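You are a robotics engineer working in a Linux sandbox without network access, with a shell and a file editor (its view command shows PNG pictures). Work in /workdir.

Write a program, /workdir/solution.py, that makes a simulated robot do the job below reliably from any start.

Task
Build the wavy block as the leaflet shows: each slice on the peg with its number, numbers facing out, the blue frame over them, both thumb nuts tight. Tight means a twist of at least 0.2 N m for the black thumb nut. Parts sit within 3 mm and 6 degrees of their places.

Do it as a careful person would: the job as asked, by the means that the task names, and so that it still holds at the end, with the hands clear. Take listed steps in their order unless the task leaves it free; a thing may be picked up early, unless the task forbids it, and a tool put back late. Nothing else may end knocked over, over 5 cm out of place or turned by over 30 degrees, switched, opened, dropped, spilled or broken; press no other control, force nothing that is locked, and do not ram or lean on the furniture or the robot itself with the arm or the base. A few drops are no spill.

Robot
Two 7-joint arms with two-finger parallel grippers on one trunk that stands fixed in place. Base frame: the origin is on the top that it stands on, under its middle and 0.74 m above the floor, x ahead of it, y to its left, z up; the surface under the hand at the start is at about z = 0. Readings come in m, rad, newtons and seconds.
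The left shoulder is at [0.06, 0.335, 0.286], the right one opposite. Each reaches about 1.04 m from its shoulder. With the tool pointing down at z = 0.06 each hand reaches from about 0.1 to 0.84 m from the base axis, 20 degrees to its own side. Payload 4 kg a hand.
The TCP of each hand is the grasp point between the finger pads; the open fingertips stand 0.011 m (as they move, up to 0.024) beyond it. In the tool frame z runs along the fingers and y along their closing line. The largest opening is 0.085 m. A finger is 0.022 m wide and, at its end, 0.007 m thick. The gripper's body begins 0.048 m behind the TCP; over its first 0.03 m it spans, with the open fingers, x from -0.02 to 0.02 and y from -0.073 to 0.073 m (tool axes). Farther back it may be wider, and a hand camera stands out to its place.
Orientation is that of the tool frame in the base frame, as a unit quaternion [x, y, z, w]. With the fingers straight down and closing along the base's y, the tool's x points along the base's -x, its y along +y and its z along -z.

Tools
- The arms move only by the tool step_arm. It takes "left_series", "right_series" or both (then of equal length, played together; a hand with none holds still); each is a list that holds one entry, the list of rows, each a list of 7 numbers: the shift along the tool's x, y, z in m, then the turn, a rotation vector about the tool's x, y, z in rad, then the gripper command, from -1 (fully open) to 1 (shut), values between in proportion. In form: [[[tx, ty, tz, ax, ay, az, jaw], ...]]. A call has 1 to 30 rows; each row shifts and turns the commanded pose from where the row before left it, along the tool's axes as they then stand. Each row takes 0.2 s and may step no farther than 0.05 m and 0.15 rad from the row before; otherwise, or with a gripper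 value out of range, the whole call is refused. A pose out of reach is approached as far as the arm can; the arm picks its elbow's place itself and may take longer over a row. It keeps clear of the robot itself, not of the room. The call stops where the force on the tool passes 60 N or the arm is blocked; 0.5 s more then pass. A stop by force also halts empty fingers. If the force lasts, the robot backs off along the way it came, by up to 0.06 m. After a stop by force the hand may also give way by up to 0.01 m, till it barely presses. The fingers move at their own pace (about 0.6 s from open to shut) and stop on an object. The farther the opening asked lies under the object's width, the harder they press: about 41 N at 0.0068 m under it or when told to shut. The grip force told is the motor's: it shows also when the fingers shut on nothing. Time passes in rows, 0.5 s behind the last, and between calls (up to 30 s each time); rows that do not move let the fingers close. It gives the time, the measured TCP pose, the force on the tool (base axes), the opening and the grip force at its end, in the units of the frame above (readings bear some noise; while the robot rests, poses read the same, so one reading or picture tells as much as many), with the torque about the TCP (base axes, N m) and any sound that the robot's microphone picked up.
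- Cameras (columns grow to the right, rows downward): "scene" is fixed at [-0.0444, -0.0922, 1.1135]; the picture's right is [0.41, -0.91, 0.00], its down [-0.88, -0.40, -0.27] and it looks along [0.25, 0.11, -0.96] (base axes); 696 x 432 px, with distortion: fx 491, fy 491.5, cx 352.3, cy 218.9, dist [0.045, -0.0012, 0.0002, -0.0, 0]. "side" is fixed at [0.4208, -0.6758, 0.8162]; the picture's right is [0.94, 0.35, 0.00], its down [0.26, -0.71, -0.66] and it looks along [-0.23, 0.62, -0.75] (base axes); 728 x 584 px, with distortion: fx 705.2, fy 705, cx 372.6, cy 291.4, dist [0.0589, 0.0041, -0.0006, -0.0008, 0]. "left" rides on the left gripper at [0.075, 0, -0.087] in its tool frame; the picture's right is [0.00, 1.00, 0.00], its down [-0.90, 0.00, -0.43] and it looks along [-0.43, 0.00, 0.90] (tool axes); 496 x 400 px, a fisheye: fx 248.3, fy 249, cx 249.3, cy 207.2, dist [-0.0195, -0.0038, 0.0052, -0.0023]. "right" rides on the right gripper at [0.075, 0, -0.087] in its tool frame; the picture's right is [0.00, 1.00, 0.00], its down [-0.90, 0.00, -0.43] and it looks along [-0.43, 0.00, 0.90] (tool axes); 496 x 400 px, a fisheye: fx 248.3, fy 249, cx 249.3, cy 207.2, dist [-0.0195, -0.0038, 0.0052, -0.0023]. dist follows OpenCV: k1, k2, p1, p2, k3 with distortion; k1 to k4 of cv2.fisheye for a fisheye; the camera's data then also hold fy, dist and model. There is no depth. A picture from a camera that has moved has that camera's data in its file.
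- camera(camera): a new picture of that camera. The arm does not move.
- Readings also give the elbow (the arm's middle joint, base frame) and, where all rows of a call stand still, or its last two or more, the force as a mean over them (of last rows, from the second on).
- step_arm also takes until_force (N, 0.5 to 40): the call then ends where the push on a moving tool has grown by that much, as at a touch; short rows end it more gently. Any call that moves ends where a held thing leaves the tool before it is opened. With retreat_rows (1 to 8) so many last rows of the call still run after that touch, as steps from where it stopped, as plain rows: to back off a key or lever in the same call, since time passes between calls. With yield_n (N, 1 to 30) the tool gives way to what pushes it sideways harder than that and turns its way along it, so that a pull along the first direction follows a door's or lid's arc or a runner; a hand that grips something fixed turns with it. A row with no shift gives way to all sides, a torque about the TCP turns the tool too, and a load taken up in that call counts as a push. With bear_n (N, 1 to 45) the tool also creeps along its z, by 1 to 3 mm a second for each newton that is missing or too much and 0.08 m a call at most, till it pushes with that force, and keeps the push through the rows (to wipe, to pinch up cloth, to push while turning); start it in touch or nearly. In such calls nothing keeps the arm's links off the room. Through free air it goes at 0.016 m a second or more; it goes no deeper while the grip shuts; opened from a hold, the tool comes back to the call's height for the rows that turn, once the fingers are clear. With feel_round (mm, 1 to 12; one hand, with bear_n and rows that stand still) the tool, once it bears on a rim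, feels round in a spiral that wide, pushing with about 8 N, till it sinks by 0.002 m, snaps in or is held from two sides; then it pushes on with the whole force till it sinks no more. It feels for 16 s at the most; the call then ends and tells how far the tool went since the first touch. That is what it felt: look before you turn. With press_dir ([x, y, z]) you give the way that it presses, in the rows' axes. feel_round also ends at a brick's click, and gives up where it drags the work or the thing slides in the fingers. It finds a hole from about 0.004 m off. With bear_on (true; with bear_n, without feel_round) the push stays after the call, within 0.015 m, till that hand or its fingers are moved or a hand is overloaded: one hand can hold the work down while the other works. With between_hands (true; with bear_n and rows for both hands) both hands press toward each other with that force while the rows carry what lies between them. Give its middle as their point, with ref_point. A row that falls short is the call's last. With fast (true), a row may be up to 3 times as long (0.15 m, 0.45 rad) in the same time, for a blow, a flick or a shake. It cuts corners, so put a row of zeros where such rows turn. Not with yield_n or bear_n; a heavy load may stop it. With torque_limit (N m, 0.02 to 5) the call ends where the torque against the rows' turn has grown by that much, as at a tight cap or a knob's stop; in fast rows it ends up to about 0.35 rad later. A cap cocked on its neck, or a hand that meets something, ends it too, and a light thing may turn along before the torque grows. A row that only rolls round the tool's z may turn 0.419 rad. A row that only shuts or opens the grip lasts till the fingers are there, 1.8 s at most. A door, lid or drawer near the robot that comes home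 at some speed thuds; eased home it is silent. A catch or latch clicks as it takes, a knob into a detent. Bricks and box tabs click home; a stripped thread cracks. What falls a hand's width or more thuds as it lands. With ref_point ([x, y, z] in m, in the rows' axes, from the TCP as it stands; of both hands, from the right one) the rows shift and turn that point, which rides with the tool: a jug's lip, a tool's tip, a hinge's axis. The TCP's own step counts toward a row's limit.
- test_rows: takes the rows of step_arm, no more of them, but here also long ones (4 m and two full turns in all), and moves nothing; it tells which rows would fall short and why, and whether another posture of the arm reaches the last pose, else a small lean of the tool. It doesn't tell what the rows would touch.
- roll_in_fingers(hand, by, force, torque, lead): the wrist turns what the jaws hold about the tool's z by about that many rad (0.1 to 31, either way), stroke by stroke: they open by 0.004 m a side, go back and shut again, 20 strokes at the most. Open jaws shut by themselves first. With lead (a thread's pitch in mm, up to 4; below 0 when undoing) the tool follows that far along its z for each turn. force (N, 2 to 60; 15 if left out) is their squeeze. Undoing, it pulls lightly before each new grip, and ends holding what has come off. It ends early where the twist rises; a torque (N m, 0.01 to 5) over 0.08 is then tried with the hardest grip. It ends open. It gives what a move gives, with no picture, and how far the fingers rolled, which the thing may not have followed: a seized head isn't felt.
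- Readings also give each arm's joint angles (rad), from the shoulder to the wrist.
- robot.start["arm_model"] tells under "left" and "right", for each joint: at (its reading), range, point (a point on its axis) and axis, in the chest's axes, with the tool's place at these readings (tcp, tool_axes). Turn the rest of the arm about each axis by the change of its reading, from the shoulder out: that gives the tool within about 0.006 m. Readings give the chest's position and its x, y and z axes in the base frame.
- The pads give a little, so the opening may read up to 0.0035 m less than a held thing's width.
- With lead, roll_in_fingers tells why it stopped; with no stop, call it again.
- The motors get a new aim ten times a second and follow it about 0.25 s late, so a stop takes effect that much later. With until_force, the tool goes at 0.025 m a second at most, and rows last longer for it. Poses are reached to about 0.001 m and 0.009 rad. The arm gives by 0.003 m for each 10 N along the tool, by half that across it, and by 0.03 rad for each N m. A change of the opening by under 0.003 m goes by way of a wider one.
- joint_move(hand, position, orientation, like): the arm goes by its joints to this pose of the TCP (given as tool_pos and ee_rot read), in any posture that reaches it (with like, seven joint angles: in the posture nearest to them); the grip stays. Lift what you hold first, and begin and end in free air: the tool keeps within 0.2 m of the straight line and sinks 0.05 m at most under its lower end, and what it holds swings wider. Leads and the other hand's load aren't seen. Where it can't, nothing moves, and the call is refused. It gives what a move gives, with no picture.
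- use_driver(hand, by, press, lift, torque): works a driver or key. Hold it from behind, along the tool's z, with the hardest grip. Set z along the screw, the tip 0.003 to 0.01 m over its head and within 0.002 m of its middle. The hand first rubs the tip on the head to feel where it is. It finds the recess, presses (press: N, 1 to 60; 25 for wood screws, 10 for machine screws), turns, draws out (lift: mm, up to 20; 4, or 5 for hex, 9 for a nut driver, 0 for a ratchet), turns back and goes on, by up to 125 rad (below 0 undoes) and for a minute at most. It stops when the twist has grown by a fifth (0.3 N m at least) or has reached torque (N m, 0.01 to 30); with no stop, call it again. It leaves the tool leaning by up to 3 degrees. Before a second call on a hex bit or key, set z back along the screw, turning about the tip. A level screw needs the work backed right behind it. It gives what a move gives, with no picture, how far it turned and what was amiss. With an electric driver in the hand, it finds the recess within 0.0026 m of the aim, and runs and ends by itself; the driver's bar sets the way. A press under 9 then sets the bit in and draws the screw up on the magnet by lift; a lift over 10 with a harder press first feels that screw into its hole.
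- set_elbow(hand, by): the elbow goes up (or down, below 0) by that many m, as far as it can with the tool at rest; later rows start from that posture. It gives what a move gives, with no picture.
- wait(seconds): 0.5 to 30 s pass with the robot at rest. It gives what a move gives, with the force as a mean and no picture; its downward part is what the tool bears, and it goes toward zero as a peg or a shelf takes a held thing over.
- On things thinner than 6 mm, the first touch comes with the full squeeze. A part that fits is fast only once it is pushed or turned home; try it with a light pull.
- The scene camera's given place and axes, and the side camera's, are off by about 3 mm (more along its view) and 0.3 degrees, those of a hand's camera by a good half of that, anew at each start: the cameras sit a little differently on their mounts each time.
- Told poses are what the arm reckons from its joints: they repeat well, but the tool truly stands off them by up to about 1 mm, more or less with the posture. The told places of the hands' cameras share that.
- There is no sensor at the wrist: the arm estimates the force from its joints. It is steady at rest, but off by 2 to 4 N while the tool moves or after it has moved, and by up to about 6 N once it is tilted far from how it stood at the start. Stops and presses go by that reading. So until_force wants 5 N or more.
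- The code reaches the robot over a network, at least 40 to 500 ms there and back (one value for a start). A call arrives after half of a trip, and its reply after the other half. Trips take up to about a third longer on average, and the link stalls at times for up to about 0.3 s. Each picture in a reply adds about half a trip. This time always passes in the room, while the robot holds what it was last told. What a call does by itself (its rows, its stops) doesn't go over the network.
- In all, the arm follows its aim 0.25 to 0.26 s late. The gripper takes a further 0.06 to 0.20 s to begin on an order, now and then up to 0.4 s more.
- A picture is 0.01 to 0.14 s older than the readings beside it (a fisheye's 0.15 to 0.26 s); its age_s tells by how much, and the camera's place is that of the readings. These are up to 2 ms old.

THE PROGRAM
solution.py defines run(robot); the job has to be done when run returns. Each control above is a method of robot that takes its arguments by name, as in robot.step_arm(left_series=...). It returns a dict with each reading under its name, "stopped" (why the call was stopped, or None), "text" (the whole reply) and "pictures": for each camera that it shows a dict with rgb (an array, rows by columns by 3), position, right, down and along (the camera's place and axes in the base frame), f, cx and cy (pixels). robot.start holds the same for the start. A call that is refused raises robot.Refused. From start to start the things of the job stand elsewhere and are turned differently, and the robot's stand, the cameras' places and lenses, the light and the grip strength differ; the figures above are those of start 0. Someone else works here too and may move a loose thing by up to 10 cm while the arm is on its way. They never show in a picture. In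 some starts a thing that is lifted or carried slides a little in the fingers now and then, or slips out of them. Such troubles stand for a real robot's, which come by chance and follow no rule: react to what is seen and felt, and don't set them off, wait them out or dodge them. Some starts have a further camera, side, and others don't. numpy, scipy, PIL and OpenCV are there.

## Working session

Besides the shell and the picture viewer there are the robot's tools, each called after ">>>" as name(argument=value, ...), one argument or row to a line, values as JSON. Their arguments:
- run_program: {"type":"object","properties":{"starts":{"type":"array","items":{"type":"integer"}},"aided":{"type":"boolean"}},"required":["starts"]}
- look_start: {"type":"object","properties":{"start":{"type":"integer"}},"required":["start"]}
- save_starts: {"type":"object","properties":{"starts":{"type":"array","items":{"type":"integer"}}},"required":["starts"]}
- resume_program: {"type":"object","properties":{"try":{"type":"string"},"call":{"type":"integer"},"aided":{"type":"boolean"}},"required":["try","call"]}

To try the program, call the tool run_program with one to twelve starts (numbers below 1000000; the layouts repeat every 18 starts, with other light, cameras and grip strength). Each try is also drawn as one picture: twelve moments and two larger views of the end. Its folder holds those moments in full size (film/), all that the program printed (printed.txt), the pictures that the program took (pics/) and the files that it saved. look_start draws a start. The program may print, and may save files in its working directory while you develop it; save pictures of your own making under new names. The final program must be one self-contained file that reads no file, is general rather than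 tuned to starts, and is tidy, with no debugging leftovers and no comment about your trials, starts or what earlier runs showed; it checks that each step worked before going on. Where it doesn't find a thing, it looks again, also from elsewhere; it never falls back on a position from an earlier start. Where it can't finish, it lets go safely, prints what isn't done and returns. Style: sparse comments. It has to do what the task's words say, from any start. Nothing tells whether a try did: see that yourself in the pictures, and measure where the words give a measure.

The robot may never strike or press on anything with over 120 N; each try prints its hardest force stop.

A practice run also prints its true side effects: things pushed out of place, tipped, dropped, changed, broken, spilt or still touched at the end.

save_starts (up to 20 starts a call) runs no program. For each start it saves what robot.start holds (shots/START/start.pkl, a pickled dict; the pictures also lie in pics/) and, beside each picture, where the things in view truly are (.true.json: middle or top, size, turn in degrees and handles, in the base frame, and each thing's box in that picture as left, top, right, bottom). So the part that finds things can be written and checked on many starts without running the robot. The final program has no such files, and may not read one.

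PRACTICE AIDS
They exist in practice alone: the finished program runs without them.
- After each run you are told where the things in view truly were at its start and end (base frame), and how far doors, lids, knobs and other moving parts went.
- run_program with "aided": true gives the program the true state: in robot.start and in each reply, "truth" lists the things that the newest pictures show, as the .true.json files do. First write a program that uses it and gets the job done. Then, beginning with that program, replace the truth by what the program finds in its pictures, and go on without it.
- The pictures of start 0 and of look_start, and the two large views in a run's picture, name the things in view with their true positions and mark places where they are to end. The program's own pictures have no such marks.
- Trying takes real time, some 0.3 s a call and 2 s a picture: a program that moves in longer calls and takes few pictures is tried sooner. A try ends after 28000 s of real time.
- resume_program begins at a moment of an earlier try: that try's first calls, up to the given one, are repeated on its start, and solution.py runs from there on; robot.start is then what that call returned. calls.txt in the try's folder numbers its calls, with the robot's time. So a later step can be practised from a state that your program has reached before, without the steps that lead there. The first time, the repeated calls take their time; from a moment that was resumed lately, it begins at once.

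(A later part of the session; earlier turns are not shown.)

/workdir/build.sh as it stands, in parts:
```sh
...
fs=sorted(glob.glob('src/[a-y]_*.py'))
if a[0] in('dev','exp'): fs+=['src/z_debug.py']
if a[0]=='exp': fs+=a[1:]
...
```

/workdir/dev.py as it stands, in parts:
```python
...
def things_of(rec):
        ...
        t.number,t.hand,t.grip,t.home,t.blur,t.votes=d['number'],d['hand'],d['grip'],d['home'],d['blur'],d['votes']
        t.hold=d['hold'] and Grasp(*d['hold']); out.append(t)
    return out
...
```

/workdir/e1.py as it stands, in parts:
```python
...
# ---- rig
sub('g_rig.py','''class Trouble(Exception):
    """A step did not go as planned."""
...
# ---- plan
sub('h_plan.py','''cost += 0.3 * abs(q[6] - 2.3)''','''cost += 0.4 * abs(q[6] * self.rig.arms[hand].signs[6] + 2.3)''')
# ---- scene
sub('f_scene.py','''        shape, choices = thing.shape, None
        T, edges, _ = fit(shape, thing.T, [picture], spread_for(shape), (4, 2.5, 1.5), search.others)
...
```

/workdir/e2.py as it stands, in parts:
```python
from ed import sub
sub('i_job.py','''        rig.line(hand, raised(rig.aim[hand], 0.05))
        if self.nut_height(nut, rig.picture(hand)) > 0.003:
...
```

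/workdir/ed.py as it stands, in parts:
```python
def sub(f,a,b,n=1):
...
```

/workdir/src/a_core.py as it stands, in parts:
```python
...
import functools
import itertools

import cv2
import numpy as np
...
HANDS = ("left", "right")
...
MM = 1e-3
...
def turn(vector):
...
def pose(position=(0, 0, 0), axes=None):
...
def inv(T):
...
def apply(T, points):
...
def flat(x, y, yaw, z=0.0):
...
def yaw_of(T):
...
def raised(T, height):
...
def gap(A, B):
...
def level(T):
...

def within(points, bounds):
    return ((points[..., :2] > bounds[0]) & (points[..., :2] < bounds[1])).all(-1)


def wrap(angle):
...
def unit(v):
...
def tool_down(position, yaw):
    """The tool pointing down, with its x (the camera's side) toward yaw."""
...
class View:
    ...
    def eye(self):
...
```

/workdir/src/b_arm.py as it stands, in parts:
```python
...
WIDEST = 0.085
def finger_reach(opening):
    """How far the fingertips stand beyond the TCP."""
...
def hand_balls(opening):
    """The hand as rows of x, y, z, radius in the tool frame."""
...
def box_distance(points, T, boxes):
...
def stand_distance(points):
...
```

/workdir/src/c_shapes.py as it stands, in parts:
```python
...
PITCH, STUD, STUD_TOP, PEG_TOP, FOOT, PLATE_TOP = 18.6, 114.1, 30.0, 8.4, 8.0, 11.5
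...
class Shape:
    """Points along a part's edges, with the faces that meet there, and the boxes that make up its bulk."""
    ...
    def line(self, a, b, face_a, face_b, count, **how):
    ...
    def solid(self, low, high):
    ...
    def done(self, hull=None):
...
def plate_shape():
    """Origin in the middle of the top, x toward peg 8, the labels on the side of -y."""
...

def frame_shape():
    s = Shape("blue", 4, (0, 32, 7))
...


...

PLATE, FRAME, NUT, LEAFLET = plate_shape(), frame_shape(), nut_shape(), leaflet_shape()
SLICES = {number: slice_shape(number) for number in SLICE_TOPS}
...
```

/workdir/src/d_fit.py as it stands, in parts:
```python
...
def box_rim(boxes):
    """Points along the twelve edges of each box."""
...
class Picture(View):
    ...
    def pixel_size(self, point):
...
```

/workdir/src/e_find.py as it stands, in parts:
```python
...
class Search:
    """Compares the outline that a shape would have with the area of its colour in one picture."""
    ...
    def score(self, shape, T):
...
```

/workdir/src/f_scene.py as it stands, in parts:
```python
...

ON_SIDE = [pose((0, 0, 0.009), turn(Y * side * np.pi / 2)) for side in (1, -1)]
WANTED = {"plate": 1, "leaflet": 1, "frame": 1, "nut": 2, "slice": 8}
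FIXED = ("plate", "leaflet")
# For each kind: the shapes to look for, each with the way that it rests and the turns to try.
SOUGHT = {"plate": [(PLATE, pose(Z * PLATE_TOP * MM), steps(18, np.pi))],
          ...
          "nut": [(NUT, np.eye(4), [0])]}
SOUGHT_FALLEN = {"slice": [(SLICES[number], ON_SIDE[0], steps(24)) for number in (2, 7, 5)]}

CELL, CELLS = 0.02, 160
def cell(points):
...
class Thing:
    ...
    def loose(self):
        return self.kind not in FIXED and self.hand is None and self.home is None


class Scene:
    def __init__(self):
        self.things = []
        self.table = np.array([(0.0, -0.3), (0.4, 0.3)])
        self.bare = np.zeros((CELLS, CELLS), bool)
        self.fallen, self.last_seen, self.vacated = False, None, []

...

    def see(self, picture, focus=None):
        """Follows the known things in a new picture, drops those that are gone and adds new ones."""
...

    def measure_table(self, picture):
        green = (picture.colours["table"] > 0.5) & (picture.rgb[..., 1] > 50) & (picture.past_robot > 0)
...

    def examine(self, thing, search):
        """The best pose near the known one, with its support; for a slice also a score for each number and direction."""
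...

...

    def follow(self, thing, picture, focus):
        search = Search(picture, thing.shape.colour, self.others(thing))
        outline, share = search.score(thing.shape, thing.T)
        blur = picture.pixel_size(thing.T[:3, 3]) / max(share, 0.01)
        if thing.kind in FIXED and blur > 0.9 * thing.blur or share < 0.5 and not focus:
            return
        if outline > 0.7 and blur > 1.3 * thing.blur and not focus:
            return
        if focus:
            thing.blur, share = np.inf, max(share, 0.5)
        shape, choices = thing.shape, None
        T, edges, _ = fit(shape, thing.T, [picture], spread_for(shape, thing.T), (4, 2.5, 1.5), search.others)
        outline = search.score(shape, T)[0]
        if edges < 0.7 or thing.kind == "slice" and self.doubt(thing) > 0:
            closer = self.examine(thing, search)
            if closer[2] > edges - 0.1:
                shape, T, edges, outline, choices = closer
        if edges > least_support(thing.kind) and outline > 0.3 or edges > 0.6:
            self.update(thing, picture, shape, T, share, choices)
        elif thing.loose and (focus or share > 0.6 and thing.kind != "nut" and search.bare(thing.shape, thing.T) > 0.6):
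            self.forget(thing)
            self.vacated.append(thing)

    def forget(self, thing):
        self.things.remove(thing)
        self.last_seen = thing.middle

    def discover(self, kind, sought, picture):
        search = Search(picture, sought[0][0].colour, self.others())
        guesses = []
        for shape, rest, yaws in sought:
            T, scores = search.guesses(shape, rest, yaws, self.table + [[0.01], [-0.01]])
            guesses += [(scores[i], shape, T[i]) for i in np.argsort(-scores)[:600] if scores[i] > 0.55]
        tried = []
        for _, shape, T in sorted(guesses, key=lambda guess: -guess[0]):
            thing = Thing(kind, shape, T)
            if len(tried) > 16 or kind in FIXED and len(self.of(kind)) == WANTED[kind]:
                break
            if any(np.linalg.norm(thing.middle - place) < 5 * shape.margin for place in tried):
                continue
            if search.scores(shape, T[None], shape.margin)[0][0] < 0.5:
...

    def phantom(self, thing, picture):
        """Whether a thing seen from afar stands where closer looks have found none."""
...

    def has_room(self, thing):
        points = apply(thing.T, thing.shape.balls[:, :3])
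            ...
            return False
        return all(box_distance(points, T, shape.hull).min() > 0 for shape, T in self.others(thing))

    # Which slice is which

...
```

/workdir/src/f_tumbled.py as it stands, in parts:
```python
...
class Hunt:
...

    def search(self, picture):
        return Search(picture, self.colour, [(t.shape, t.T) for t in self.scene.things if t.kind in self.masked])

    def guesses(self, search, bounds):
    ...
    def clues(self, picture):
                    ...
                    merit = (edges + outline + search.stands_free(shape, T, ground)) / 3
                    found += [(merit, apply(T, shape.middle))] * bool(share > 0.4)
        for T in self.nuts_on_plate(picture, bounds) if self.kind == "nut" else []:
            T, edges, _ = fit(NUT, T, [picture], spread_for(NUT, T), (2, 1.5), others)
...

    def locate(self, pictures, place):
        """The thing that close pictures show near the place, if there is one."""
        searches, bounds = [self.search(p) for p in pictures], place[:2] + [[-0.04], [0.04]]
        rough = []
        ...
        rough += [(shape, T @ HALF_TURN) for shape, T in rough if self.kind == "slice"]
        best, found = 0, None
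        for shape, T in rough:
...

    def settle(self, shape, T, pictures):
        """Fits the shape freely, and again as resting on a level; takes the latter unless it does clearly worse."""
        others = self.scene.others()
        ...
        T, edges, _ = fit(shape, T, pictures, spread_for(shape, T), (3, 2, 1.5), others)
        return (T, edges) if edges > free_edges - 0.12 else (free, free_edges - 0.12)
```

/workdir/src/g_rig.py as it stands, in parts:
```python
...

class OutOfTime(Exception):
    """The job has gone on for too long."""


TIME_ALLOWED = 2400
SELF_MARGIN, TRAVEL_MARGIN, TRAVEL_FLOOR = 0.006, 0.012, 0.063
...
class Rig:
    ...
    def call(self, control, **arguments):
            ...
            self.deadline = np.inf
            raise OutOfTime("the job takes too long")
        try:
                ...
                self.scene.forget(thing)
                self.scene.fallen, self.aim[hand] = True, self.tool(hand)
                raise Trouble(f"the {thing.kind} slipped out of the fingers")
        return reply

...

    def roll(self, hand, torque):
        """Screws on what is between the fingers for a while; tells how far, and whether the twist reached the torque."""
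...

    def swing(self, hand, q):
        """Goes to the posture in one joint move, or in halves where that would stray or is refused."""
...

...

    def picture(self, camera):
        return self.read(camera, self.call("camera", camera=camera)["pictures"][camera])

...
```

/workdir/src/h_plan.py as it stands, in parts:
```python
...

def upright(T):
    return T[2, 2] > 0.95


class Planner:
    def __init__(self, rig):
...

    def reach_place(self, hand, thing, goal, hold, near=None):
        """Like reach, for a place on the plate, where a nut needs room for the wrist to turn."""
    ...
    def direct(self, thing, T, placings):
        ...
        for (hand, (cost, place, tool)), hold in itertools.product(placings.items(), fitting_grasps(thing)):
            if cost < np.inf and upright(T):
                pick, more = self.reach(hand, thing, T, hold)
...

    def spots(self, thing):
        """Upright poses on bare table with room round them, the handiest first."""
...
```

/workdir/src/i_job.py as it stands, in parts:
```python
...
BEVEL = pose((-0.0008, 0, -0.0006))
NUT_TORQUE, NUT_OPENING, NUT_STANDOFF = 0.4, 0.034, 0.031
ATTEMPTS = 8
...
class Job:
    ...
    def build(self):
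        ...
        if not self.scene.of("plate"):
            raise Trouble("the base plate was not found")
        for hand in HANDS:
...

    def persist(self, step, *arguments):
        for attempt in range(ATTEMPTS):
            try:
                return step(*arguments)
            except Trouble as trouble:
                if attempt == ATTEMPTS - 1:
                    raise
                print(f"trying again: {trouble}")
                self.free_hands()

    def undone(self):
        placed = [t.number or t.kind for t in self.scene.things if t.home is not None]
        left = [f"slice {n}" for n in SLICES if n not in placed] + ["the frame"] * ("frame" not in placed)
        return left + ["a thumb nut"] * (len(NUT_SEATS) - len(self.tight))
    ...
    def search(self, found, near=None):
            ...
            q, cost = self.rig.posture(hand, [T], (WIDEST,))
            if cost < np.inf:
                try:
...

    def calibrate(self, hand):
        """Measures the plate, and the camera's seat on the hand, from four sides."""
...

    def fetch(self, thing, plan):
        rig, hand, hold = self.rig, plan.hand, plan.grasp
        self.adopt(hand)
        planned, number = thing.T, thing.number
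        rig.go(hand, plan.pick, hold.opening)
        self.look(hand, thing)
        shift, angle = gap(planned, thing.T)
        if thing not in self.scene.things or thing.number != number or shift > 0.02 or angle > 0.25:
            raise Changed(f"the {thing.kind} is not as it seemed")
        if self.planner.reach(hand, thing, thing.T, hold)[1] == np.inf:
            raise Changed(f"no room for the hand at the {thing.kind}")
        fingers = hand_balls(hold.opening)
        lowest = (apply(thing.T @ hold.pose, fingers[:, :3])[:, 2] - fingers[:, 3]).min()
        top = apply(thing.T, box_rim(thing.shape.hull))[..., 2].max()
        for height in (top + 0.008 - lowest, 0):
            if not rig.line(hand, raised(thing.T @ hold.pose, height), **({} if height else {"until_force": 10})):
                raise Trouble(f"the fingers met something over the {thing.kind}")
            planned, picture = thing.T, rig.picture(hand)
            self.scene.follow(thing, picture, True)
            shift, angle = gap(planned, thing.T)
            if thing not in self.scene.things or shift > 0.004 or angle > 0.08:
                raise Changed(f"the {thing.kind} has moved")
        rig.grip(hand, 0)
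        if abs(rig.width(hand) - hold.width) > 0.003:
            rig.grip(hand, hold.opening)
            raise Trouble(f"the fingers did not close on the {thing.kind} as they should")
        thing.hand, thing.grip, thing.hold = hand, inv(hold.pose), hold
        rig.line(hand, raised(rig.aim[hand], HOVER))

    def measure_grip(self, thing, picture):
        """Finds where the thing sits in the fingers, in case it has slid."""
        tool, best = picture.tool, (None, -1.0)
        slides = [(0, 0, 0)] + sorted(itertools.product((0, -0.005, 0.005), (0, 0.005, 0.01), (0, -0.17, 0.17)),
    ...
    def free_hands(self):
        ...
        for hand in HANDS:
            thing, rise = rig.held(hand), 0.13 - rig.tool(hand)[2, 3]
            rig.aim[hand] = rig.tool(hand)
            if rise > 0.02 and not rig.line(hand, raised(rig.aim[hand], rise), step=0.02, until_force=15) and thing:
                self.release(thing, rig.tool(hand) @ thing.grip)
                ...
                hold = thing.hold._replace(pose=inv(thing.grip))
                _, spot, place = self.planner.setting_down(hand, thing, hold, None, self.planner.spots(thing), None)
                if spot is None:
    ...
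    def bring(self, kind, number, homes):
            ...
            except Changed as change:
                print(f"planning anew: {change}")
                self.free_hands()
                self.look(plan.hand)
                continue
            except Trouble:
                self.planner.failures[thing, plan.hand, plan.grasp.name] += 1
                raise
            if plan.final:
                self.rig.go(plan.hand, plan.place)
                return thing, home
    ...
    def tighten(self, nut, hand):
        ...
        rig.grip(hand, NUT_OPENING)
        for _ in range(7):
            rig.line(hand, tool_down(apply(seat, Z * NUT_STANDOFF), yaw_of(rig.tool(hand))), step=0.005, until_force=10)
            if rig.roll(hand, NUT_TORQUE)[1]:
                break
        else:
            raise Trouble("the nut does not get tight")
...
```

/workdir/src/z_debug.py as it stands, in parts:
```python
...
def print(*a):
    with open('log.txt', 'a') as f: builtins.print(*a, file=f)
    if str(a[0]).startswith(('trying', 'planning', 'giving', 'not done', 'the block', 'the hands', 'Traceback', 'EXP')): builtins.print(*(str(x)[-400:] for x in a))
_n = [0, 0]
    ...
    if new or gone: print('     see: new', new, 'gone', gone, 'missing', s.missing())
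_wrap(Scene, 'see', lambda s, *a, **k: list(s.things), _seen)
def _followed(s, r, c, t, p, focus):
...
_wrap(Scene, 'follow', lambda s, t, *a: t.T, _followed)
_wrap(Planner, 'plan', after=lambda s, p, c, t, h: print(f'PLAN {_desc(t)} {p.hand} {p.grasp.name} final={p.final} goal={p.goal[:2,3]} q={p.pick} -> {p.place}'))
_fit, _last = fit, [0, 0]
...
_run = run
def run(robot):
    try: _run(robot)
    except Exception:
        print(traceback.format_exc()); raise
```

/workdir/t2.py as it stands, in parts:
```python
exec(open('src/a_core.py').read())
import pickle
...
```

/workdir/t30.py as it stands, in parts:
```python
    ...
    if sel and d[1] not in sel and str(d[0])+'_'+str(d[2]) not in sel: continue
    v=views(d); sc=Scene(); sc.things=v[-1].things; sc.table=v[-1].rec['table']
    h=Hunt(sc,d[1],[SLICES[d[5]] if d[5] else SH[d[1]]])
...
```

View /workdir/v/a.png

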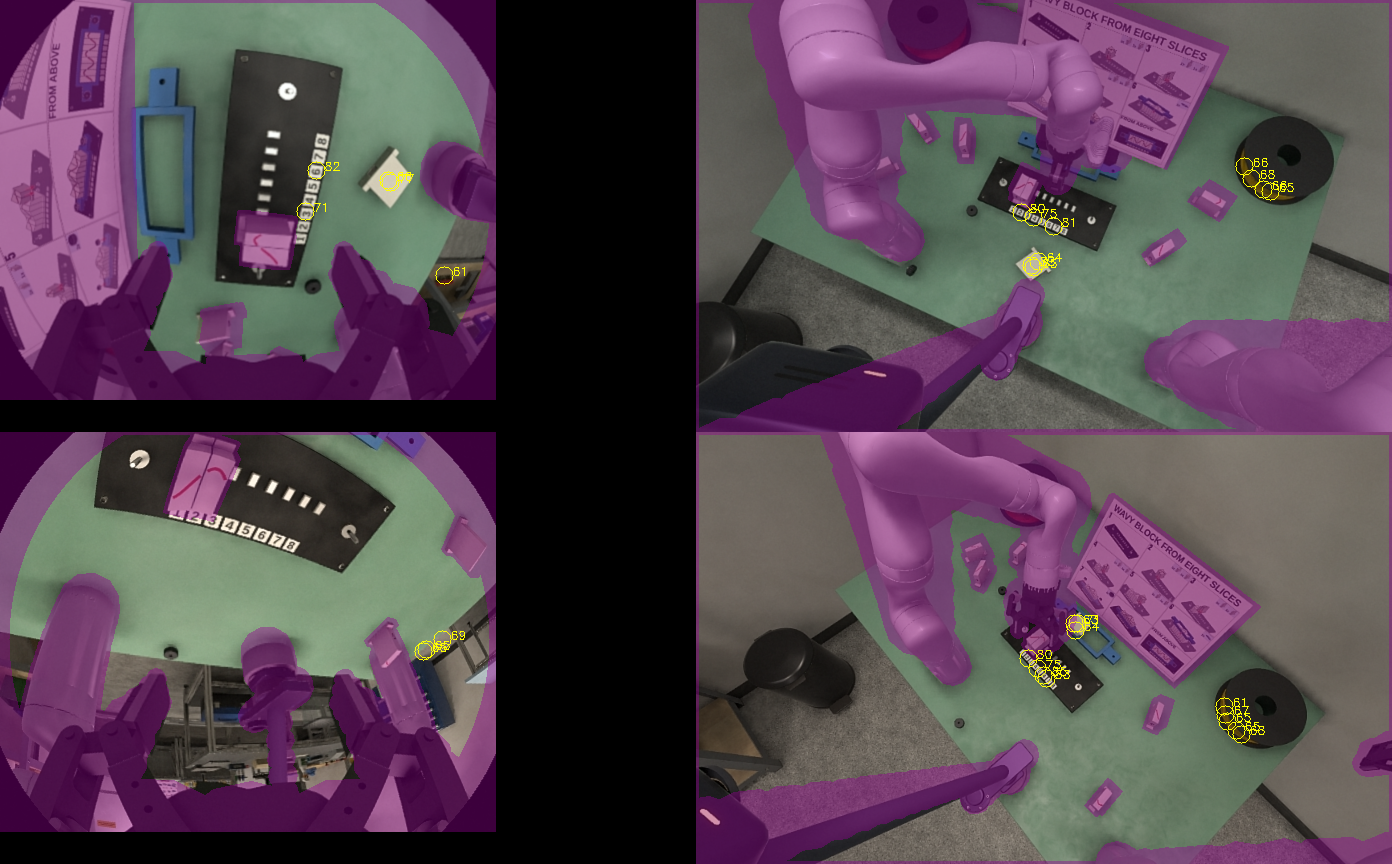

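```bash
cd /workdir; python3 - <<'E'
from ed import sub
# ---- shapes
sub('c_shapes.py','''def frame_shape():''','''def labels_shape():
    s = Shape("pale", 4, (0, -49, 0))
    s.outline((-73, -57), (73, -41), 0.8, Z, (8, 2))
    s.solid((-73, -57, 0), (73, -41, 1))
    return s.done()


def frame_shape():''')
sub('c_shapes.py','PLATE, FRAME, NUT, LEAFLET = plate_shape(), frame_shape(),','PLATE, LABELS, FRAME, NUT, LEAFLET = plate_shape(), labels_shape(), frame_shape(),')
sub('a_core.py','''def within(''','''def upright(T):
    return T[2, 2] > 0.995


def within(''')
# ---- hunt
f='f_tumbled.py'
sub(f,'''        return Search(picture, self.colour, [(t.shape, t.T) for t in self.scene.things if t.kind in self.masked])
''','''        masks = [(t.shape, t.T) for t in self.scene.things if t.kind in self.masked]
        return Search(picture, self.colour, masks + [(LABELS, self.scene.of("plate")[0].T)])
''')
sub(f,'''                    found += [(merit, apply(T, shape.middle))] * bool(share > 0.4)
''','''                    if share > 0.4 and self.scene.bare_near(apply(T, shape.middle)):
                        found.append((merit, apply(T, shape.middle)))
''')
s=open('src/'+f).read()
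a=s.index('        best, found = 0, None'); b=s.index('    def settle')
s=s[:a]+'''        best, found = 0.5, None
        for shape, T in rough:
            T, edges, merit = self.settle(shape, T, pictures)
            merit += 0.5 * np.mean([search.score(shape, T)[0] for search in searches])
            if self.kind == "slice":
                merit += 0.1 * max(red_line_match(picture, shape, T) for picture in pictures)
            thing = Thing(self.kind, shape, T)
            if merit > best and edges > (0.5 if shape is NUT else 0.6) and self.scene.has_room(thing):
                best, found = merit, thing
                found.blur, found.dbg = pictures[0].pixel_size(thing.middle), (edges, merit)
        return found

'''+s[b:]
s=s.replace('''        """Fits the shape freely, and again as resting on a level; takes the latter unless it does clearly worse."""''','''        """Fits the shape freely, and again as resting on a level, which is preferred: pose, support and merit."""''')
s=s.replace('''        return (T, edges) if edges > free_edges - 0.12 else (free, free_edges - 0.12)
''','''        doubt = 0.25 if shape is NUT else 0.1
        return (T, edges, edges) if edges > free_edges - doubt else (free, free_edges, free_edges - doubt)
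''')
open('src/'+f,'w').write(s)
# ---- scene
f='f_scene.py'
sub(f,'''ON_SIDE = [pose((0, 0, 0.009), turn(Y * side * np.pi / 2)) for side in (1, -1)]
''','')
sub(f,'''# For each kind: the shapes to look for, each with the way that it rests and the turns to try.''','''# For each kind: the shapes to look for, each with the way that it stands and the turns to try.''')
sub(f,'''SOUGHT_FALLEN = {"slice": [(SLICES[number], ON_SIDE[0], steps(24)) for number in (2, 7, 5)]}
''','')
sub(f,'''self.home is None


class Scene''','''self.home is None

    @property
    def astray(self):
        return self.loose and not (upright(self.T) and self.T[2, 3] < 0.004)


class Scene''')
sub(f,'self.fallen, self.last_seen, self.vacated = False, None, []','self.fallen, self.last_seen, self.vacated = [], None, []')
s=open('src/'+f).read()
a=s.index('    def see(self'); b=s.index('    def measure_table')
s=s[:a]+'''    def review(self, picture, focus=None):
        """Follows the known things in a new picture and drops those that are gone."""
        self.measure_table(picture)
        for thing in sorted(self.things, key=lambda t: np.linalg.norm(t.middle - picture.eye)):
            if thing.hand is None and thing.home is None:
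                self.follow(thing, picture, thing is focus)

    def see(self, picture, focus=None):
        self.review(picture, focus)
        for kind in SOUGHT:
            if kind not in FIXED or len(self.of(kind)) < WANTED[kind]:
                self.discover(kind, picture)
        self.number_slices()

'''+s[b:]
s=s.replace('''    def examine(self''','''    def bare_near(self, points):
        """Whether the points lie over table that has been seen, or over a small gap in it."""
        return ndimage.binary_closing(self.bare, np.ones((7, 7)))[cell(points)].all()

    def examine(self''')
a=s.index('    def follow(self'); b=s.index('    def phantom')
s=s[:a]+'''    def follow(self, thing, picture, focus):
        search = Search(picture, thing.shape.colour, self.others(thing))
        outline, share = search.score(thing.shape, thing.T)
        blur = picture.pixel_size(thing.T[:3, 3]) / max(share, 0.01)
        if focus:
            thing.blur, share = np.inf, max(share, 0.5)
        elif thing.astray or share < 0.5 or outline > 0.7 and blur > 1.3 * thing.blur:
            return
        elif thing.kind in FIXED and blur > 0.9 * thing.blur:
            return
        shape, choices = thing.shape, None
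        T, edges, _ = fit(shape, thing.T, [picture], spread_for(shape, thing.T), (4, 2.5, 1.5), search.others)
        outline = 1.0 if thing.astray else search.score(shape, T)[0]
        if not thing.astray and (edges < 0.7 or thing.kind == "slice" and self.doubt(thing) > 0):
            closer = self.examine(thing, search)
            if closer[2] > edges - 0.1:
                shape, T, edges, outline, choices = closer
        if focus and shape is NUT and upright(T):
            edges += 0.1 * (find_hole(picture, T, (0.002, 0.002))[1] > 0.3)
            T = upside_down(T) if boss_shows(picture, T) else T
        if edges > least_support(thing.kind) and outline > 0.3 or edges > 0.6:
            self.update(thing, picture, shape, T, share, choices)
        elif thing.loose and (blur < 0.6 * thing.blur and share > 0.8 or focus
                              or share > 0.6 and shape is not NUT and search.bare(thing.shape, thing.T) > 0.6):
            self.forget(thing)
            self.vacated.append(thing)

    def forget(self, thing):
        self.things.remove(thing)
        self.last_seen = thing.middle

    def discover(self, kind, picture):
        """Adds the things of a kind that stand on the table; what was taken for a nut may turn out to be part of one."""
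        unsure = [t for t in self.of("nut") if kind != "nut" and t.loose and t.blur > 0.001]
        search = Search(picture, SOUGHT[kind][0][0].colour, self.others(*unsure))
        guesses = []
        for shape, rest, yaws in SOUGHT[kind]:
            T, scores = search.guesses(shape, rest, yaws, self.table + [[0.01], [-0.01]])
            guesses += [(scores[i], shape, T[i]) for i in np.argsort(-scores)[:600] if scores[i] > 0.55]
        tried = []
        for _, shape, T in sorted(guesses, key=lambda guess: -guess[0]):
            thing = Thing(kind, shape, T)
            if len(tried) > 16 or kind in FIXED and len(self.of(kind)) == WANTED[kind]:
                break
            if any(np.linalg.norm(thing.middle - place) < 5 * shape.margin for place in tried):
                continue
            if search.scores(shape, T[None], shape.margin)[0][0] < 0.5:
                continue
            tried.append(thing.middle)
            shape, thing.T, edges, outline, choices = self.examine(thing, search)
            share, free = search.score(shape, thing.T)[1], search.stands_free(shape, thing.T, picture.colours["table"])
            plain = share > 0.4 if kind in FIXED else share > 0.52 and free > 0.72
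            plain &= edges > least_support(kind) + 0.1 and outline > 0.55
            if plain and self.has_room(thing, unsure) and not self.phantom(thing, picture):
                self.update(thing, picture, shape, thing.T, share, choices)
                self.things.append(thing)
                self.things = [t for t in self.things if t not in unsure or box_distance(t.middle, thing.T, shape.hull) > 0.01]
                search = Search(picture, shape.colour, self.others(*unsure))

'''+s[b:]
s=s.replace('def has_room(self, thing):','def has_room(self, thing, skip=()):').replace('for shape, T in self.others(thing))\n\n    # Which','for shape, T in self.others(thing, *skip))\n\n    # Which')
open('src/'+f,'w').write(s)
# ---- rig
f='g_rig.py'
sub(f,'''class OutOfTime(Exception):
    """The job has gone on for too long."""''','''class Hopeless(Exception):
    """There is no use in trying again."""''')
sub(f,'raise OutOfTime(','raise Hopeless(')
sub(f,'TIME_ALLOWED = 2400','TIME_ALLOWED = 3000')
sub(f,'''                self.scene.fallen, self.aim[hand] = True, self.tool(hand)
''','''                self.scene.fallen.append(thing.kind)
                self.aim[hand] = self.tool(hand)
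''')
s=open('src/'+f).read()
a=s.index('    def roll(self'); b=s.index('    def swing')
s=s[:a]+'''    def roll(self, hand, torque, squeeze):
        """Screws on what is between the fingers for a while; tells the twist at which that ended, if it did."""
        stopped = self.call("roll_in_fingers", hand=hand, by=31, force=squeeze, torque=torque, lead=1.0)["stopped"] or ""
        self.aim[hand], self.opening[hand] = self.tool(hand), self.width(hand)
        slipping = re.search(r"about ([0-9.]+) N m", stopped)
        return float(slipping[1]) if slipping else torque * ("torque" in stopped)

'''+s[b:]
open('src/'+f,'w').write(s)
sub('a_core.py','import itertools\n','import itertools\nimport re\n')
# ---- plan
f='h_plan.py'
s=open('src/'+f).read()
a=s.index('Grasp = '); b=s.index('    def reach_place')
s=s[:a]+'''Grasp = collections.namedtuple("Grasp", "name pose width opening cost rest")
Plan = collections.namedtuple("Plan", "hand grasp goal final pick place")
HOVER, MOST_LEAN, FINGER_WIDTH = 0.09, np.radians(62), 0.022


def grasp(tip, width, opening, yaw=0.0, lean=0.0, camera=0.0, cost=0.0, rest=np.eye(4)):
    """The fingertips' middle at the tip, closing across the yaw's direction and leaning along it."""
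    tool = pose(tip, turn(Z * yaw) @ turn(Y * lean)) @ tool_down(Z * finger_reach(width), camera)
    return Grasp((width, yaw, lean, camera, *np.round(tip, 2)), tool, width, opening, cost, rest)


def over(tool, height):
    """The tool drawn back as straight upward as it can be without moving along the fingers' closing line."""
    return pose(height * unit(Z - tool[2, 1] * tool[:3, 1])) @ tool


def fitting_grasps(thing):
    """Grasps with which the thing can be brought to its place on the plate."""
    if thing.kind == "slice":
        return [grasp((0.005, 0, max(0.017, thing.shape.high[2] - 0.039)), 0.052, 0.074)]
    if thing.kind == "frame":
        return [grasp((0.02 * np.cos(yaw), 0, 0.0046), 0.0756, WIDEST, yaw) for yaw in steps(2)]
    return [grasp((0, 0, 0.003), 0.0252, 0.045, yaw) for yaw in steps(12)]


def pinches(thing):
    """Where the thing can be held: the point, the yaw, the width, the opening, how far past the point, a cost."""
    if thing.kind == "nut":
        return [((0, 0, 0.01), yaw, 0.0252, 0.042, 0.007, 0.0) for yaw in steps(6, np.pi)]
    if thing.kind == "frame":
        rails = [((x, y, 0.007), 0, 0.0106, 0.035, 0.004, 0.2 + 8 * abs(x)) for x in (0, 0.04, -0.04) for y in (-0.0325, 0.0325)]
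        return rails + [((x, 0, 0.007), 0, 0.032, 0.055, 0.004, 0.6) for x in (-0.105, 0.105)]
    point = (0, 0, max(thing.shape.high[2] - 0.027, 0.022))
    return [(point, 0, 0.052, 0.074, 0.012, 0.0), (point, np.pi / 2, 0.018, 0.042, 0.007, 0.1)]


def deepest_tip(point, axes, floors, most):
    """How far past the point, and where, the fingertips can go with their corners above the floors."""
    side, back, tips = axes[:, 0], axes[:, 2], []
    for shift in np.arange(-8, 9) * MM:
        start = point + shift * side
        room = [(start @ up - height - FINGER_WIDTH / 2 * abs(side @ up)) / max(back @ up, 1e-6) for up, height in floors]
        depth = min(most, *room)
        tips.append((depth - 0.3 * abs(shift), depth, start - depth * back))
    return max(tips, key=lambda tip: tip[0])[1:]


def carrying_grasps(thing, T):
    """Grasps of the thing at T with which it can be stood on the table, or at least turned a quarter toward that."""
    found = [hold._replace(cost=0.3) for hold in fitting_grasps(thing) if thing.kind != "nut" and T[2, 2] > 0.5]
    for (point, yaw, width, opening, most, cost), lean in itertools.product(pinches(thing), np.radians(np.arange(-150, 151, 15))):
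        axes, quarter = turn(Z * yaw) @ turn(Y * lean), np.sign(lean) * np.pi / 2 * (abs(lean) > MOST_LEAN)
        rest = resting(thing.shape, turn(-quarter * axes[:, 1]))
        leans = np.arccos(np.clip([T[2, :3] @ axes[:, 2], rest[2, :3] @ axes[:, 2]], -1, 1))
        floors = [(up, (thing.shape.points @ up).min() + 0.0015) for up in (T[2, :3], rest[2, :3])]
        over_feet = thing.kind == "slice" and yaw == 0
        if leans.max() > MOST_LEAN or abs(T[2, :3] @ axes[:, 1]) > 0.75 or over_feet and abs(lean) > 1.6:
            continue
        for limit in (most, 0.0)[:1 + (not upright(T))]:
            depth, tip = deepest_tip(np.array(point), axes, floors + [(Z, (FOOT + 2) * MM)] * over_feet, limit)
            price = cost + 0.6 * (leans ** 2).sum() + 2.5 * bool(quarter) + 40 * (most - depth)
            found += [grasp(tip, width, opening, yaw, lean, camera, price, rest) for camera in steps(2) if depth > -0.003]
    return found


class Planner:
    def __init__(self, rig):
        self.rig, self.scene = rig, rig.scene
        self.failures = collections.Counter()

    def reach(self, hand, thing, T, hold, near=None):
        """The posture over the thing at T from which the hand can come down to the grasp, and its cost."""
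        tool = T @ hold.pose
        poses = [over(tool, height) for height in (HOVER, HOVER / 2, 0)]
        q, cost = self.rig.posture(hand, poses, (hold.width, hold.opening), [thing], near=near)
        if q is not None and not level(tool):
            balls = hand_balls(hold.opening)
            points = apply(tool, balls[:, :3])
            cost += 3 * (not self.scene.bare_near(points[points[:, 2] - balls[:, 3] < TRAVEL_FLOOR + TRAVEL_MARGIN]))
        return q, cost

'''+s[b:]
s=s.replace("if cost < np.inf and upright(T):","if cost < np.inf:")
a=s.index('    def spots(self')
s=s[:a]+'''    def picks(self, thing, T, holds):
        """Cost, hand, grasp and posture for each way to take the thing at T, the cheapest first."""
        found = []
        for hand, hold in itertools.product(HANDS, holds):
            pick, cost = self.reach(hand, thing, T, hold)
            found.append((cost + hold.cost + 2 * self.failures[thing, hand, hold.name], hand, hold, pick))
        return sorted(found, key=lambda option: option[0])

    def spots(self, thing, rest):
        """Poses in which the thing rests on bare table with room round it, the handiest first."""
        bare = ndimage.binary_erosion(self.scene.bare, iterations=2)
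        poses = np.array([flat(x, y, yaw) for x in np.arange(0.14, 0.56, 0.03) for yaw in steps(8)
                          for y in np.arange(*self.scene.table[:, 1], 0.03)]) @ rest
        points = thing.shape.balls[:, :3] @ poses[:, :3, :3].swapaxes(1, 2) + poses[:, None, :3, 3]
        good = bare[cell(points)].all(1)
        poses, points = poses[good], points[good]
        room = np.minimum(self.rig.room_distance(points, [thing], -1), stand_distance(points)).min(1)
        places = poses[:, :3, 3]
        shoulder = np.min([np.linalg.norm((places - arm.shoulder)[:, :2], axis=1) for arm in self.rig.arms.values()], axis=0)
        cost = np.linalg.norm(places - thing.T[:3, 3], axis=1) + 10 * np.maximum(0.07 - room, 0)
        cost += 4 * np.maximum(0.3 - shoulder, 0) + self.rig.random.uniform(0, 0.1, len(cost))
        return poses[room > 0.025][np.argsort(cost[room > 0.025])]

    def onward(self, thing, spot, placings):
        """The cost of the next step from a spot: to the plate, or to stand the thing up."""
        if upright(spot):
            return self.direct(thing, spot, placings)[0]
        picks = self.picks(thing, spot, [hold for hold in carrying_grasps(thing, spot) if upright(hold.rest)])
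        return picks[0][0] if picks else np.inf

    def setting_down(self, hand, thing, hold, placings=None, near=None):
        """The best spot for a thing held like this, and the posture over it."""
        best = np.inf, None, None
        for tried, spot in enumerate(self.spots(thing, hold.rest)[:300]):
            place, cost = self.reach(hand, thing, spot, hold, near)
            if cost + 0.02 * tried < best[0]:
                cost += 0.02 * tried + (self.onward(thing, spot, placings) if placings else 0)
                if cost < best[0] and self.feasible(hand, place, place):
                    best = cost, spot, place
            if tried > 20 and best[1] is not None:
                break
        return best[1:]

    def plan(self, thing, homes):
        """Straight to one of the homes on the plate where that can be done, else by way of a free spot."""
        placings = {hand: self.placing(hand, thing, homes) for hand in HANDS}
        cost, plan = (np.inf, None) if thing.astray else self.direct(thing, thing.T, placings)
        if cost < 3.5:
            return plan
        for more, hand, hold, pick in self.picks(thing, thing.T, carrying_grasps(thing, thing.T))[:12]:
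            if more + 2.5 < cost and self.feasible(hand, pick, pick):
                spot, place = self.setting_down(hand, thing, hold, placings, pick)
                if spot is not None:
                    return Plan(hand, hold, spot, False, pick, place)
        if plan is None:
            raise Trouble(f"neither hand can take the {thing.kind}")
        return plan
'''
open('src/'+f,'w').write(s)
# ---- job
f='i_job.py'
s=open('src/'+f).read()
a=s.index('    def persist'); b=s.index('    def undone')
s=s[:a]+'''    def persist(self, step, *arguments):
        for attempt in range(ATTEMPTS):
            try:
                if attempt:
                    self.free_hands()
                while self.scene.fallen:
                    self.hunt(self.scene.fallen.pop())
                return step(*arguments)
            except Trouble as trouble:
                print(f"setback: {trouble}")
        raise Hopeless("too many setbacks")

'''+s[b:]
s=s.replace('raise Trouble("the base plate was not found")','raise Hopeless("the base plate was not found")')
a=s.index('    def search(self'); b=s.index('    def calibrate')
s=s[:a]+'''    def survey(self, near=None):
        """Pictures from one place after another, the nearest first."""
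        views = list(self.lookouts())
        if near is not None:
            hand = min(HANDS, key=lambda h: np.linalg.norm(self.rig.tool(h)[:3, 3] - near))
            views.sort(key=lambda view: np.linalg.norm(view[1][:3, 3] - near))
            views[:0] = [(hand, tool_down((*near[:2], 0.2), yaw_of(self.rig.tool(hand)) + yaw)) for yaw in steps(2)]
        for hand, T in views:
            q, cost = self.rig.posture(hand, [T], (WIDEST,))
            if cost < np.inf and self.rig.try_to_go(hand, q):
                yield self.rig.picture(hand)
                yield self.rig.picture("scene")

    def search(self, found, near=None):
        if not found():
            for picture in self.survey(near):
                self.scene.see(picture)
                if found():
                    return

    def circle(self, place):
        """Close pictures of a place from up to three sides."""
        options = {hand: [] for hand in HANDS}
        for hand, yaw, (height, back) in itertools.product(HANDS, steps(9), ((0.15, 0.02), (0.2, 0.08))):
            q, cost = self.rig.posture(hand, [tool_down((*place[:2], height), yaw) @ pose(X * back)], (WIDEST,))
            options[hand] += [(cost + 8 * back, yaw, q)] * bool(cost < np.inf)
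        hand = max(HANDS, key=lambda h: sum(np.exp(-option[0]) for option in options[h]))
        pictures, sides = [], []
        for _, yaw, q in sorted(options[hand], key=lambda option: option[0]):
            if len(sides) < 3 and all(abs(wrap(yaw - side)) > 1.3 for side in sides) and self.rig.try_to_go(hand, q):
                pictures.append(self.rig.picture(hand))
                sides.append(yaw)
        return pictures

    def hunt(self, kind):
        """Looks for a thing that may have fallen or been knocked over, and closely at whatever could be it."""
        scene, near = self.scene, self.scene.last_seen
        absent = [n for n in SLICES if all(t.number != n for t in scene.of("slice"))] or list(SLICES)
        hunt = Hunt(scene, kind, {"slice": [SLICES[n] for n in absent], "frame": [FRAME], "nut": [NUT]}[kind])
        clues, checked = [], []
        for count, picture in enumerate(self.survey(near)):
            scene.review(picture)
            clues += hunt.clues(picture)
            for merit, place in sorted(clues, key=lambda clue: -clue[0]):
                if merit > 0.78 - 0.02 * count and all(np.linalg.norm(place - other) > 0.03 for other in checked):
                    checked.append(place)
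                    thing = hunt.locate(self.circle(place), place)
                    if thing:
                        thing.votes[[n - 1 for n in SLICES if SLICES[n] is thing.shape]] = 0.05
                        scene.things.append(thing)
                        return self.look("scene")

    def find(self, kind, number=None):
        def candidates():
            return [t for t in self.scene.of(kind) if t.loose and t.number == number]

        if not candidates():
            self.look("scene")
            self.search(candidates, self.scene.last_seen)
        for _ in range(2):
            if not candidates():
                self.hunt(kind)
        if not candidates():
            raise Hopeless(f"{kind} {number} was not found" if number else f"no {kind} was found")
        return min(candidates(), key=lambda t: (t.astray, t.blur))

'''+s[b:]
a=s.index('    def fetch(self'); b=s.index('    def measure_grip')
s=s[:a]+'''    def fetch(self, thing, plan):
        rig, hand, hold = self.rig, plan.hand, plan.grasp
        self.adopt(hand)
        planned, number = thing.T, thing.number
        rig.go(hand, plan.pick, hold.opening)
        self.look(hand, thing)
        shift, angle = gap(planned, thing.T)
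        if thing not in self.scene.things or thing.number != number or shift > 0.02 or angle > 0.25:
            raise Changed(f"the {thing.kind} is not as it seemed")
        if self.planner.reach(hand, thing, thing.T, hold)[1] == np.inf:
            raise Changed(f"no room for the hand at the {thing.kind}")
        fingers = hand_balls(hold.opening)
        lowest = (apply(thing.T @ hold.pose, fingers[:, :3])[:, 2] - fingers[:, 3]).min()
        top = apply(thing.T, box_rim(thing.shape.hull))[..., 2].max()
        for height in (min(top + 0.008 - lowest, 0.06), 0):
            if not rig.line(hand, over(thing.T @ hold.pose, height), **({} if height else {"until_force": 10})):
                raise Trouble(f"the fingers met something over the {thing.kind}")
            planned, picture = thing.T, rig.picture(hand)
            self.scene.follow(thing, picture, True)
            shift, angle = gap(planned, thing.T)
            if thing not in self.scene.things or shift > 0.004 or angle > 0.08 + 0.2 * thing.astray:
                raise Changed(f"the {thing.kind} has moved")
        rig.grip(hand, 0)
        if abs(rig.width(hand) - hold.width) > 0.003:
            rig.grip(hand, hold.opening)
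            raise Trouble(f"the fingers did not close on the {thing.kind} as they should")
        how = {"until_force": 15} if thing.astray else {}
        thing.hand, thing.grip, thing.hold = hand, inv(hold.pose), hold
        if not rig.line(hand, over(rig.aim[hand], HOVER), **how):
            raise Trouble(f"the {thing.kind} is caught on something")

'''+s[b:]
s=s.replace('''_, spot, place = self.planner.setting_down(hand, thing, hold, None, self.planner.spots(thing), None)''','''spot, place = self.planner.setting_down(hand, thing, hold)''')
s=s.replace('''            thing, rise = rig.held(hand), 0.13 - rig.tool(hand)[2, 3]
            rig.aim[hand] = rig.tool(hand)
            if rise > 0.02 and not rig.line(hand, raised(rig.aim[hand], rise), step=0.02''','''            thing, rise = rig.held(hand), 0.13 - rig.tool(hand)[2, 3]
            rig.aim[hand] = rig.tool(hand)
            if rise > 0.02 and not rig.line(hand, over(rig.aim[hand], rise), step=0.02''')
s=s.replace('''                print(f"planning anew: {change}")
                self.free_hands()
                self.look(plan.hand)
                continue
''','''                print(f"planning anew: {change}")
                self.planner.failures[thing, plan.hand, plan.grasp.name] += 0.1
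                self.free_hands()
                if thing.astray and thing not in self.scene.things:
                    self.hunt(kind)
                else:
                    self.look(plan.hand)
                continue
''')
s=s.replace('NUT_TORQUE, NUT_OPENING, NUT_STANDOFF = 0.4, 0.034, 0.031','NUT_TORQUE, NUT_TIGHT, NUT_OPENING, NUT_STANDOFF = 0.34, 0.28, 0.034, 0.031')
s=s.replace('''        for _ in range(7):
            rig.line(hand, tool_down(apply(seat, Z * NUT_STANDOFF), yaw_of(rig.tool(hand))), step=0.005, until_force=10)
            if rig.roll(hand, NUT_TORQUE)[1]:
                break
''','''        for squeeze in (20, 20, 20, 40, 60, 60, 60):
            rig.line(hand, tool_down(apply(seat, Z * NUT_STANDOFF), yaw_of(rig.tool(hand))), step=0.005, until_force=10)
            if rig.roll(hand, NUT_TORQUE, squeeze) >= NUT_TIGHT:
                break
''')
a=s.index('def run(robot)')
s=s[:a]+'''def run(robot):
    job = Job(robot)
    for part in (job.build, job.free_hands):
        try:
            part()
        except (Trouble, Hopeless) as trouble:
            print(f"giving up: {trouble}")
    print("not done: " + ", ".join(job.undone()) if job.undone() else "the block is built")
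'''
open('src/'+f,'w').write(s)
sub('g_rig.py','''    def picture(self, camera):''','''    def try_to_go(self, hand, q):
        try:
            self.go(hand, q, WIDEST)
        except Trouble:
            return False
        return True

    def picture(self, camera):''')
sub('z_debug.py',"('trying', ","('setback', ")
sub('z_debug.py',"{p.grasp.name} final","{np.array(p.grasp.name)} final")
sub('z_debug.py',"_wrap(Scene, 'see',","""_wrap(Hunt, 'clues', after=lambda s, r, c, p: print('     clues', [(round(float(m), 2), p[:2].round(3).tolist()) for m, p in sorted(r, key=lambda c: -c[0])[:6]]))
_wrap(Hunt, 'locate', after=lambda s, r, c, ps, p: print('LOCATED', p, r and (_desc(r), r.middle, 'tilt', np.degrees(np.arccos(r.T[2, 2])).round())))
_wrap(Scene, 'review', lambda s, *a, **k: list(s.things), _seen)
_wrap(Scene, 'see',""")
sub('/workdir/dev.py',"Grasp(*d['hold'])","Grasp(*(*d['hold'],np.eye(4))[:6])")
sub('/workdir/t30.py',"sc.table=v[-1].rec['table']","sc.table=v[-1].rec['table']; sc.bare=v[-1].rec['bare']")
sub('f_tumbled.py','''        searches, bounds = [self.search(p)''','''        searches, bounds = [self.search(p)''')
E
./build.sh dev; python3 t30.py | cut -c1-200
```

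```text
2089 solution.py
(0, 'nut', 40) NONE  |0.75 0.73 0.65 0.65 0.64 0.61 0.61 |*0.71 0.61 0.61
0 48 slice n=3 edges 0.69 outline 1.06 err [-0. -0.  1.] tilt 90/90 t=2,3  |*0.77 *0.66 0.61 |*0.83 0.68 0.66 0.66 0.65 *0.65 *0.64 |*0.80 *0.71 *0.63
0 56 nut n=3 edges 0.59 outline 0.69 err [ 1. -1. -0.] tilt 0/0 t=7,3  |*0.91 0.75 *0.70 *0.68 0.60 |0.64 0.62 0.61 |*0.82 0.75 0.73 0.67 0.63
0 64 slice n=3 edges 0.69 outline 1.08 err [0. 0. 0.] tilt 90/90 t=3,3  |*0.87 0.75 0.74 0.68 0.63 *0.60 |0.85 0.63 |*0.76 0.68 0.67
0 72 slice n=3 edges 0.74 outline 1.09 err [ 2. -1.  1.] tilt 77/78 t=4,3  |0.86 *0.74 0.68 0.67 0.65 |*0.78 0.72 *0.66 |0.84 *0.67 0.64
2 37 nut n=3 edges 0.57 outline 0.57 err [ 0. -0. -1.] tilt 0/0 t=8,4  |*0.93 0.69 0.67 0.67 0.67 0.65 0.64 | |*0.86 0.68 0.68 0.61
2 45 slice n=3 edges 0.70 outline 1.18 err [-0. -1. -1.] tilt 0/0 t=2,3  |*0.63 |0.70 0.67 0.67 0.66 0.66 |
2 53 nut n=3 edges 0.78 outline 1.17 err [1. 1. 0.] tilt 180/180 t=7,2  |1.00 *0.73 0.68 0.66 0.66 0.64 0.62 |*0.75 |0.68 *0.64 0.63 0.60
2 61 slice n=3 edges 0.72 outline 1.07 err [-0. -1.  0.] tilt 90/90 t=2,2  |*0.79 *0.69 |*0.81 *0.64 *0.61 *0.60 |*0.76 *0.65
2 69 slice n=3 edges 0.65 outline 1.00 err [-0. -0.  1.] tilt 0/0 t=3,3  |0.63 |0.75 0.71 |*0.64
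2 77 frame n=3 edges 0.83 outline 1.17 err [0. 1. 1.] tilt 8/8 t=2,2  |*0.88 *0.88 *0.79 *0.64 | |*0.89 *0.89 *0.89 *0.72
3 50 slice n=3 edges 0.75 outline 1.21 err [-1. -0. -0.] tilt 90/90 t=2,3  |*0.73 |*0.79 0.62 0.62 0.61 |*0.83
3 58 nut n=3 edges 0.78 outline 1.21 err [-0. -0. -0.] tilt 180/180 t=6,2  |*0.81 0.71 0.67 |0.68 |*0.88 0.68 0.63
3 66 slice n=3 edges 0.83 outline 1.08 err [-1. -0.  1.] tilt 110/110 t=3,3  |0.64 |0.77 *0.74 *0.62 0.61 |*0.66 *0.64
3 74 slice n=3 edges 0.74 outline 1.31 err [-0. -0.  0.] tilt 0/0 t=3,3  |*0.88 *0.86 0.73 0.65 0.61 |*0.89 0.72 0.72 |*0.92 *0.77 *0.66
3 82 frame n=3 edges 0.85 outline 1.21 err [-0. -1.  1.] tilt 8/8 t=3,2  |*0.93 *0.93 *0.92 *0.75 |*0.91 *0.91 |*0.91 *0.91 *0.67 *0.66
6 40 slice n=3 edges 0.75 outline 1.16 err [ 1. -0.  2.] tilt 101/100 t=2,3  |*0.86 0.62 |*0.85 0.65 0.61 0.61 |*0.85
6 48 nut n=3 edges 0.76 outline 0.51 err [-1.  1.  2.] tilt 4/0 t=6,3  |0.75 *0.74 *0.74 0.70 0.68 0.63 |0.88 |*0.78 *0.77 0.76 0.72
6 56 slice n=3 edges 0.78 outline 1.28 err [-1. -0.  1.] tilt 0/0 t=2,3  |*0.77 0.77 0.68 0.62 0.61 |0.67 |0.70 *0.66 0.62 0.61
6 64 slice n=3 edges 0.77 outline 1.21 err [ 1. -0.  2.] tilt 90/90 t=3,3  |0.87 *0.86 0.77 0.67 0.61 |0.70 0.69 |*0.84 0.79 0.64
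6 72 frame n=3 edges 0.86 outline 1.21 err [1. 0. 2.] tilt 7/7 t=3,2  |*0.92 *0.91 *0.91 *0.61 *0.60 |*0.90 *0.89 *0.82 |*0.92 *0.92 *0.90
7 44 nut n=1 edges 0.61 outline 0.91 err [ 2.  3. -1.] tilt 0/0 t=4,0  |*0.63 |*0.82
7 52 slice n=3 edges 0.76 outline 1.07 err [-1.  1. -1.] tilt 91/91 t=2,4  |0.69 0.65 0.65 |*0.71 0.68 0.67 0.65 0.65 *0.64 *0.63 0.63 |*0.68
7 62 slice n=3 edges 0.68 outline 0.99 err [-1.  1. -1.] tilt 98/97 t=3,3  |*0.80 0.75 *0.69 0.61 |*0.82 0.69 |*0.86 *0.64 0.62
7 75 frame n=3 edges 0.73 outline 1.04 err [ 0. -0. -1.] tilt 45/45 t=2,1  | | |*0.63
11 42 nut n=3 edges 0.77 outline 1.17 err [ 2.  1. -0.] tilt 180/180 t=7,2  |*0.80 |0.63 |0.76 *0.74 0.66 0.65 0.60
11 50 slice n=3 edges 0.72 outline 1.09 err [ 1.  1. -0.] tilt 90/90 t=3,4  |*0.73 *0.68 |*0.77 *0.66 0.65 *0.62 |*0.75 *0.69
11 58 nut n=3 edges 0.64 outline 0.64 err [ 1.  1. -1.] tilt 0/0 t=8,3  |*0.91 *0.86 0.70 0.67 |0.83 |*0.81 *0.80 *0.72 0.66 0.64 0.63 0.63 0.61 *0.61
(11, 'slice', 63) NONE  |0.65 0.63 |0.83 0.72 0.70 *0.66 *0.65 0.64 0.64 0.60
11 71 slice n=3 edges 0.71 outline 1.11 err [ 2.  1. -0.] tilt 90/90 t=2,3  |*0.84 0.74 *0.65 |0.71 0.70 0.62 |*0.81 *0.65
11 79 frame n=3 edges 0.89 outline 1.35 err [1. 0. 0.] tilt 0/0 t=2,2  |*0.92 *0.71 *0.69 | |*0.93 *0.93 *0.72
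```

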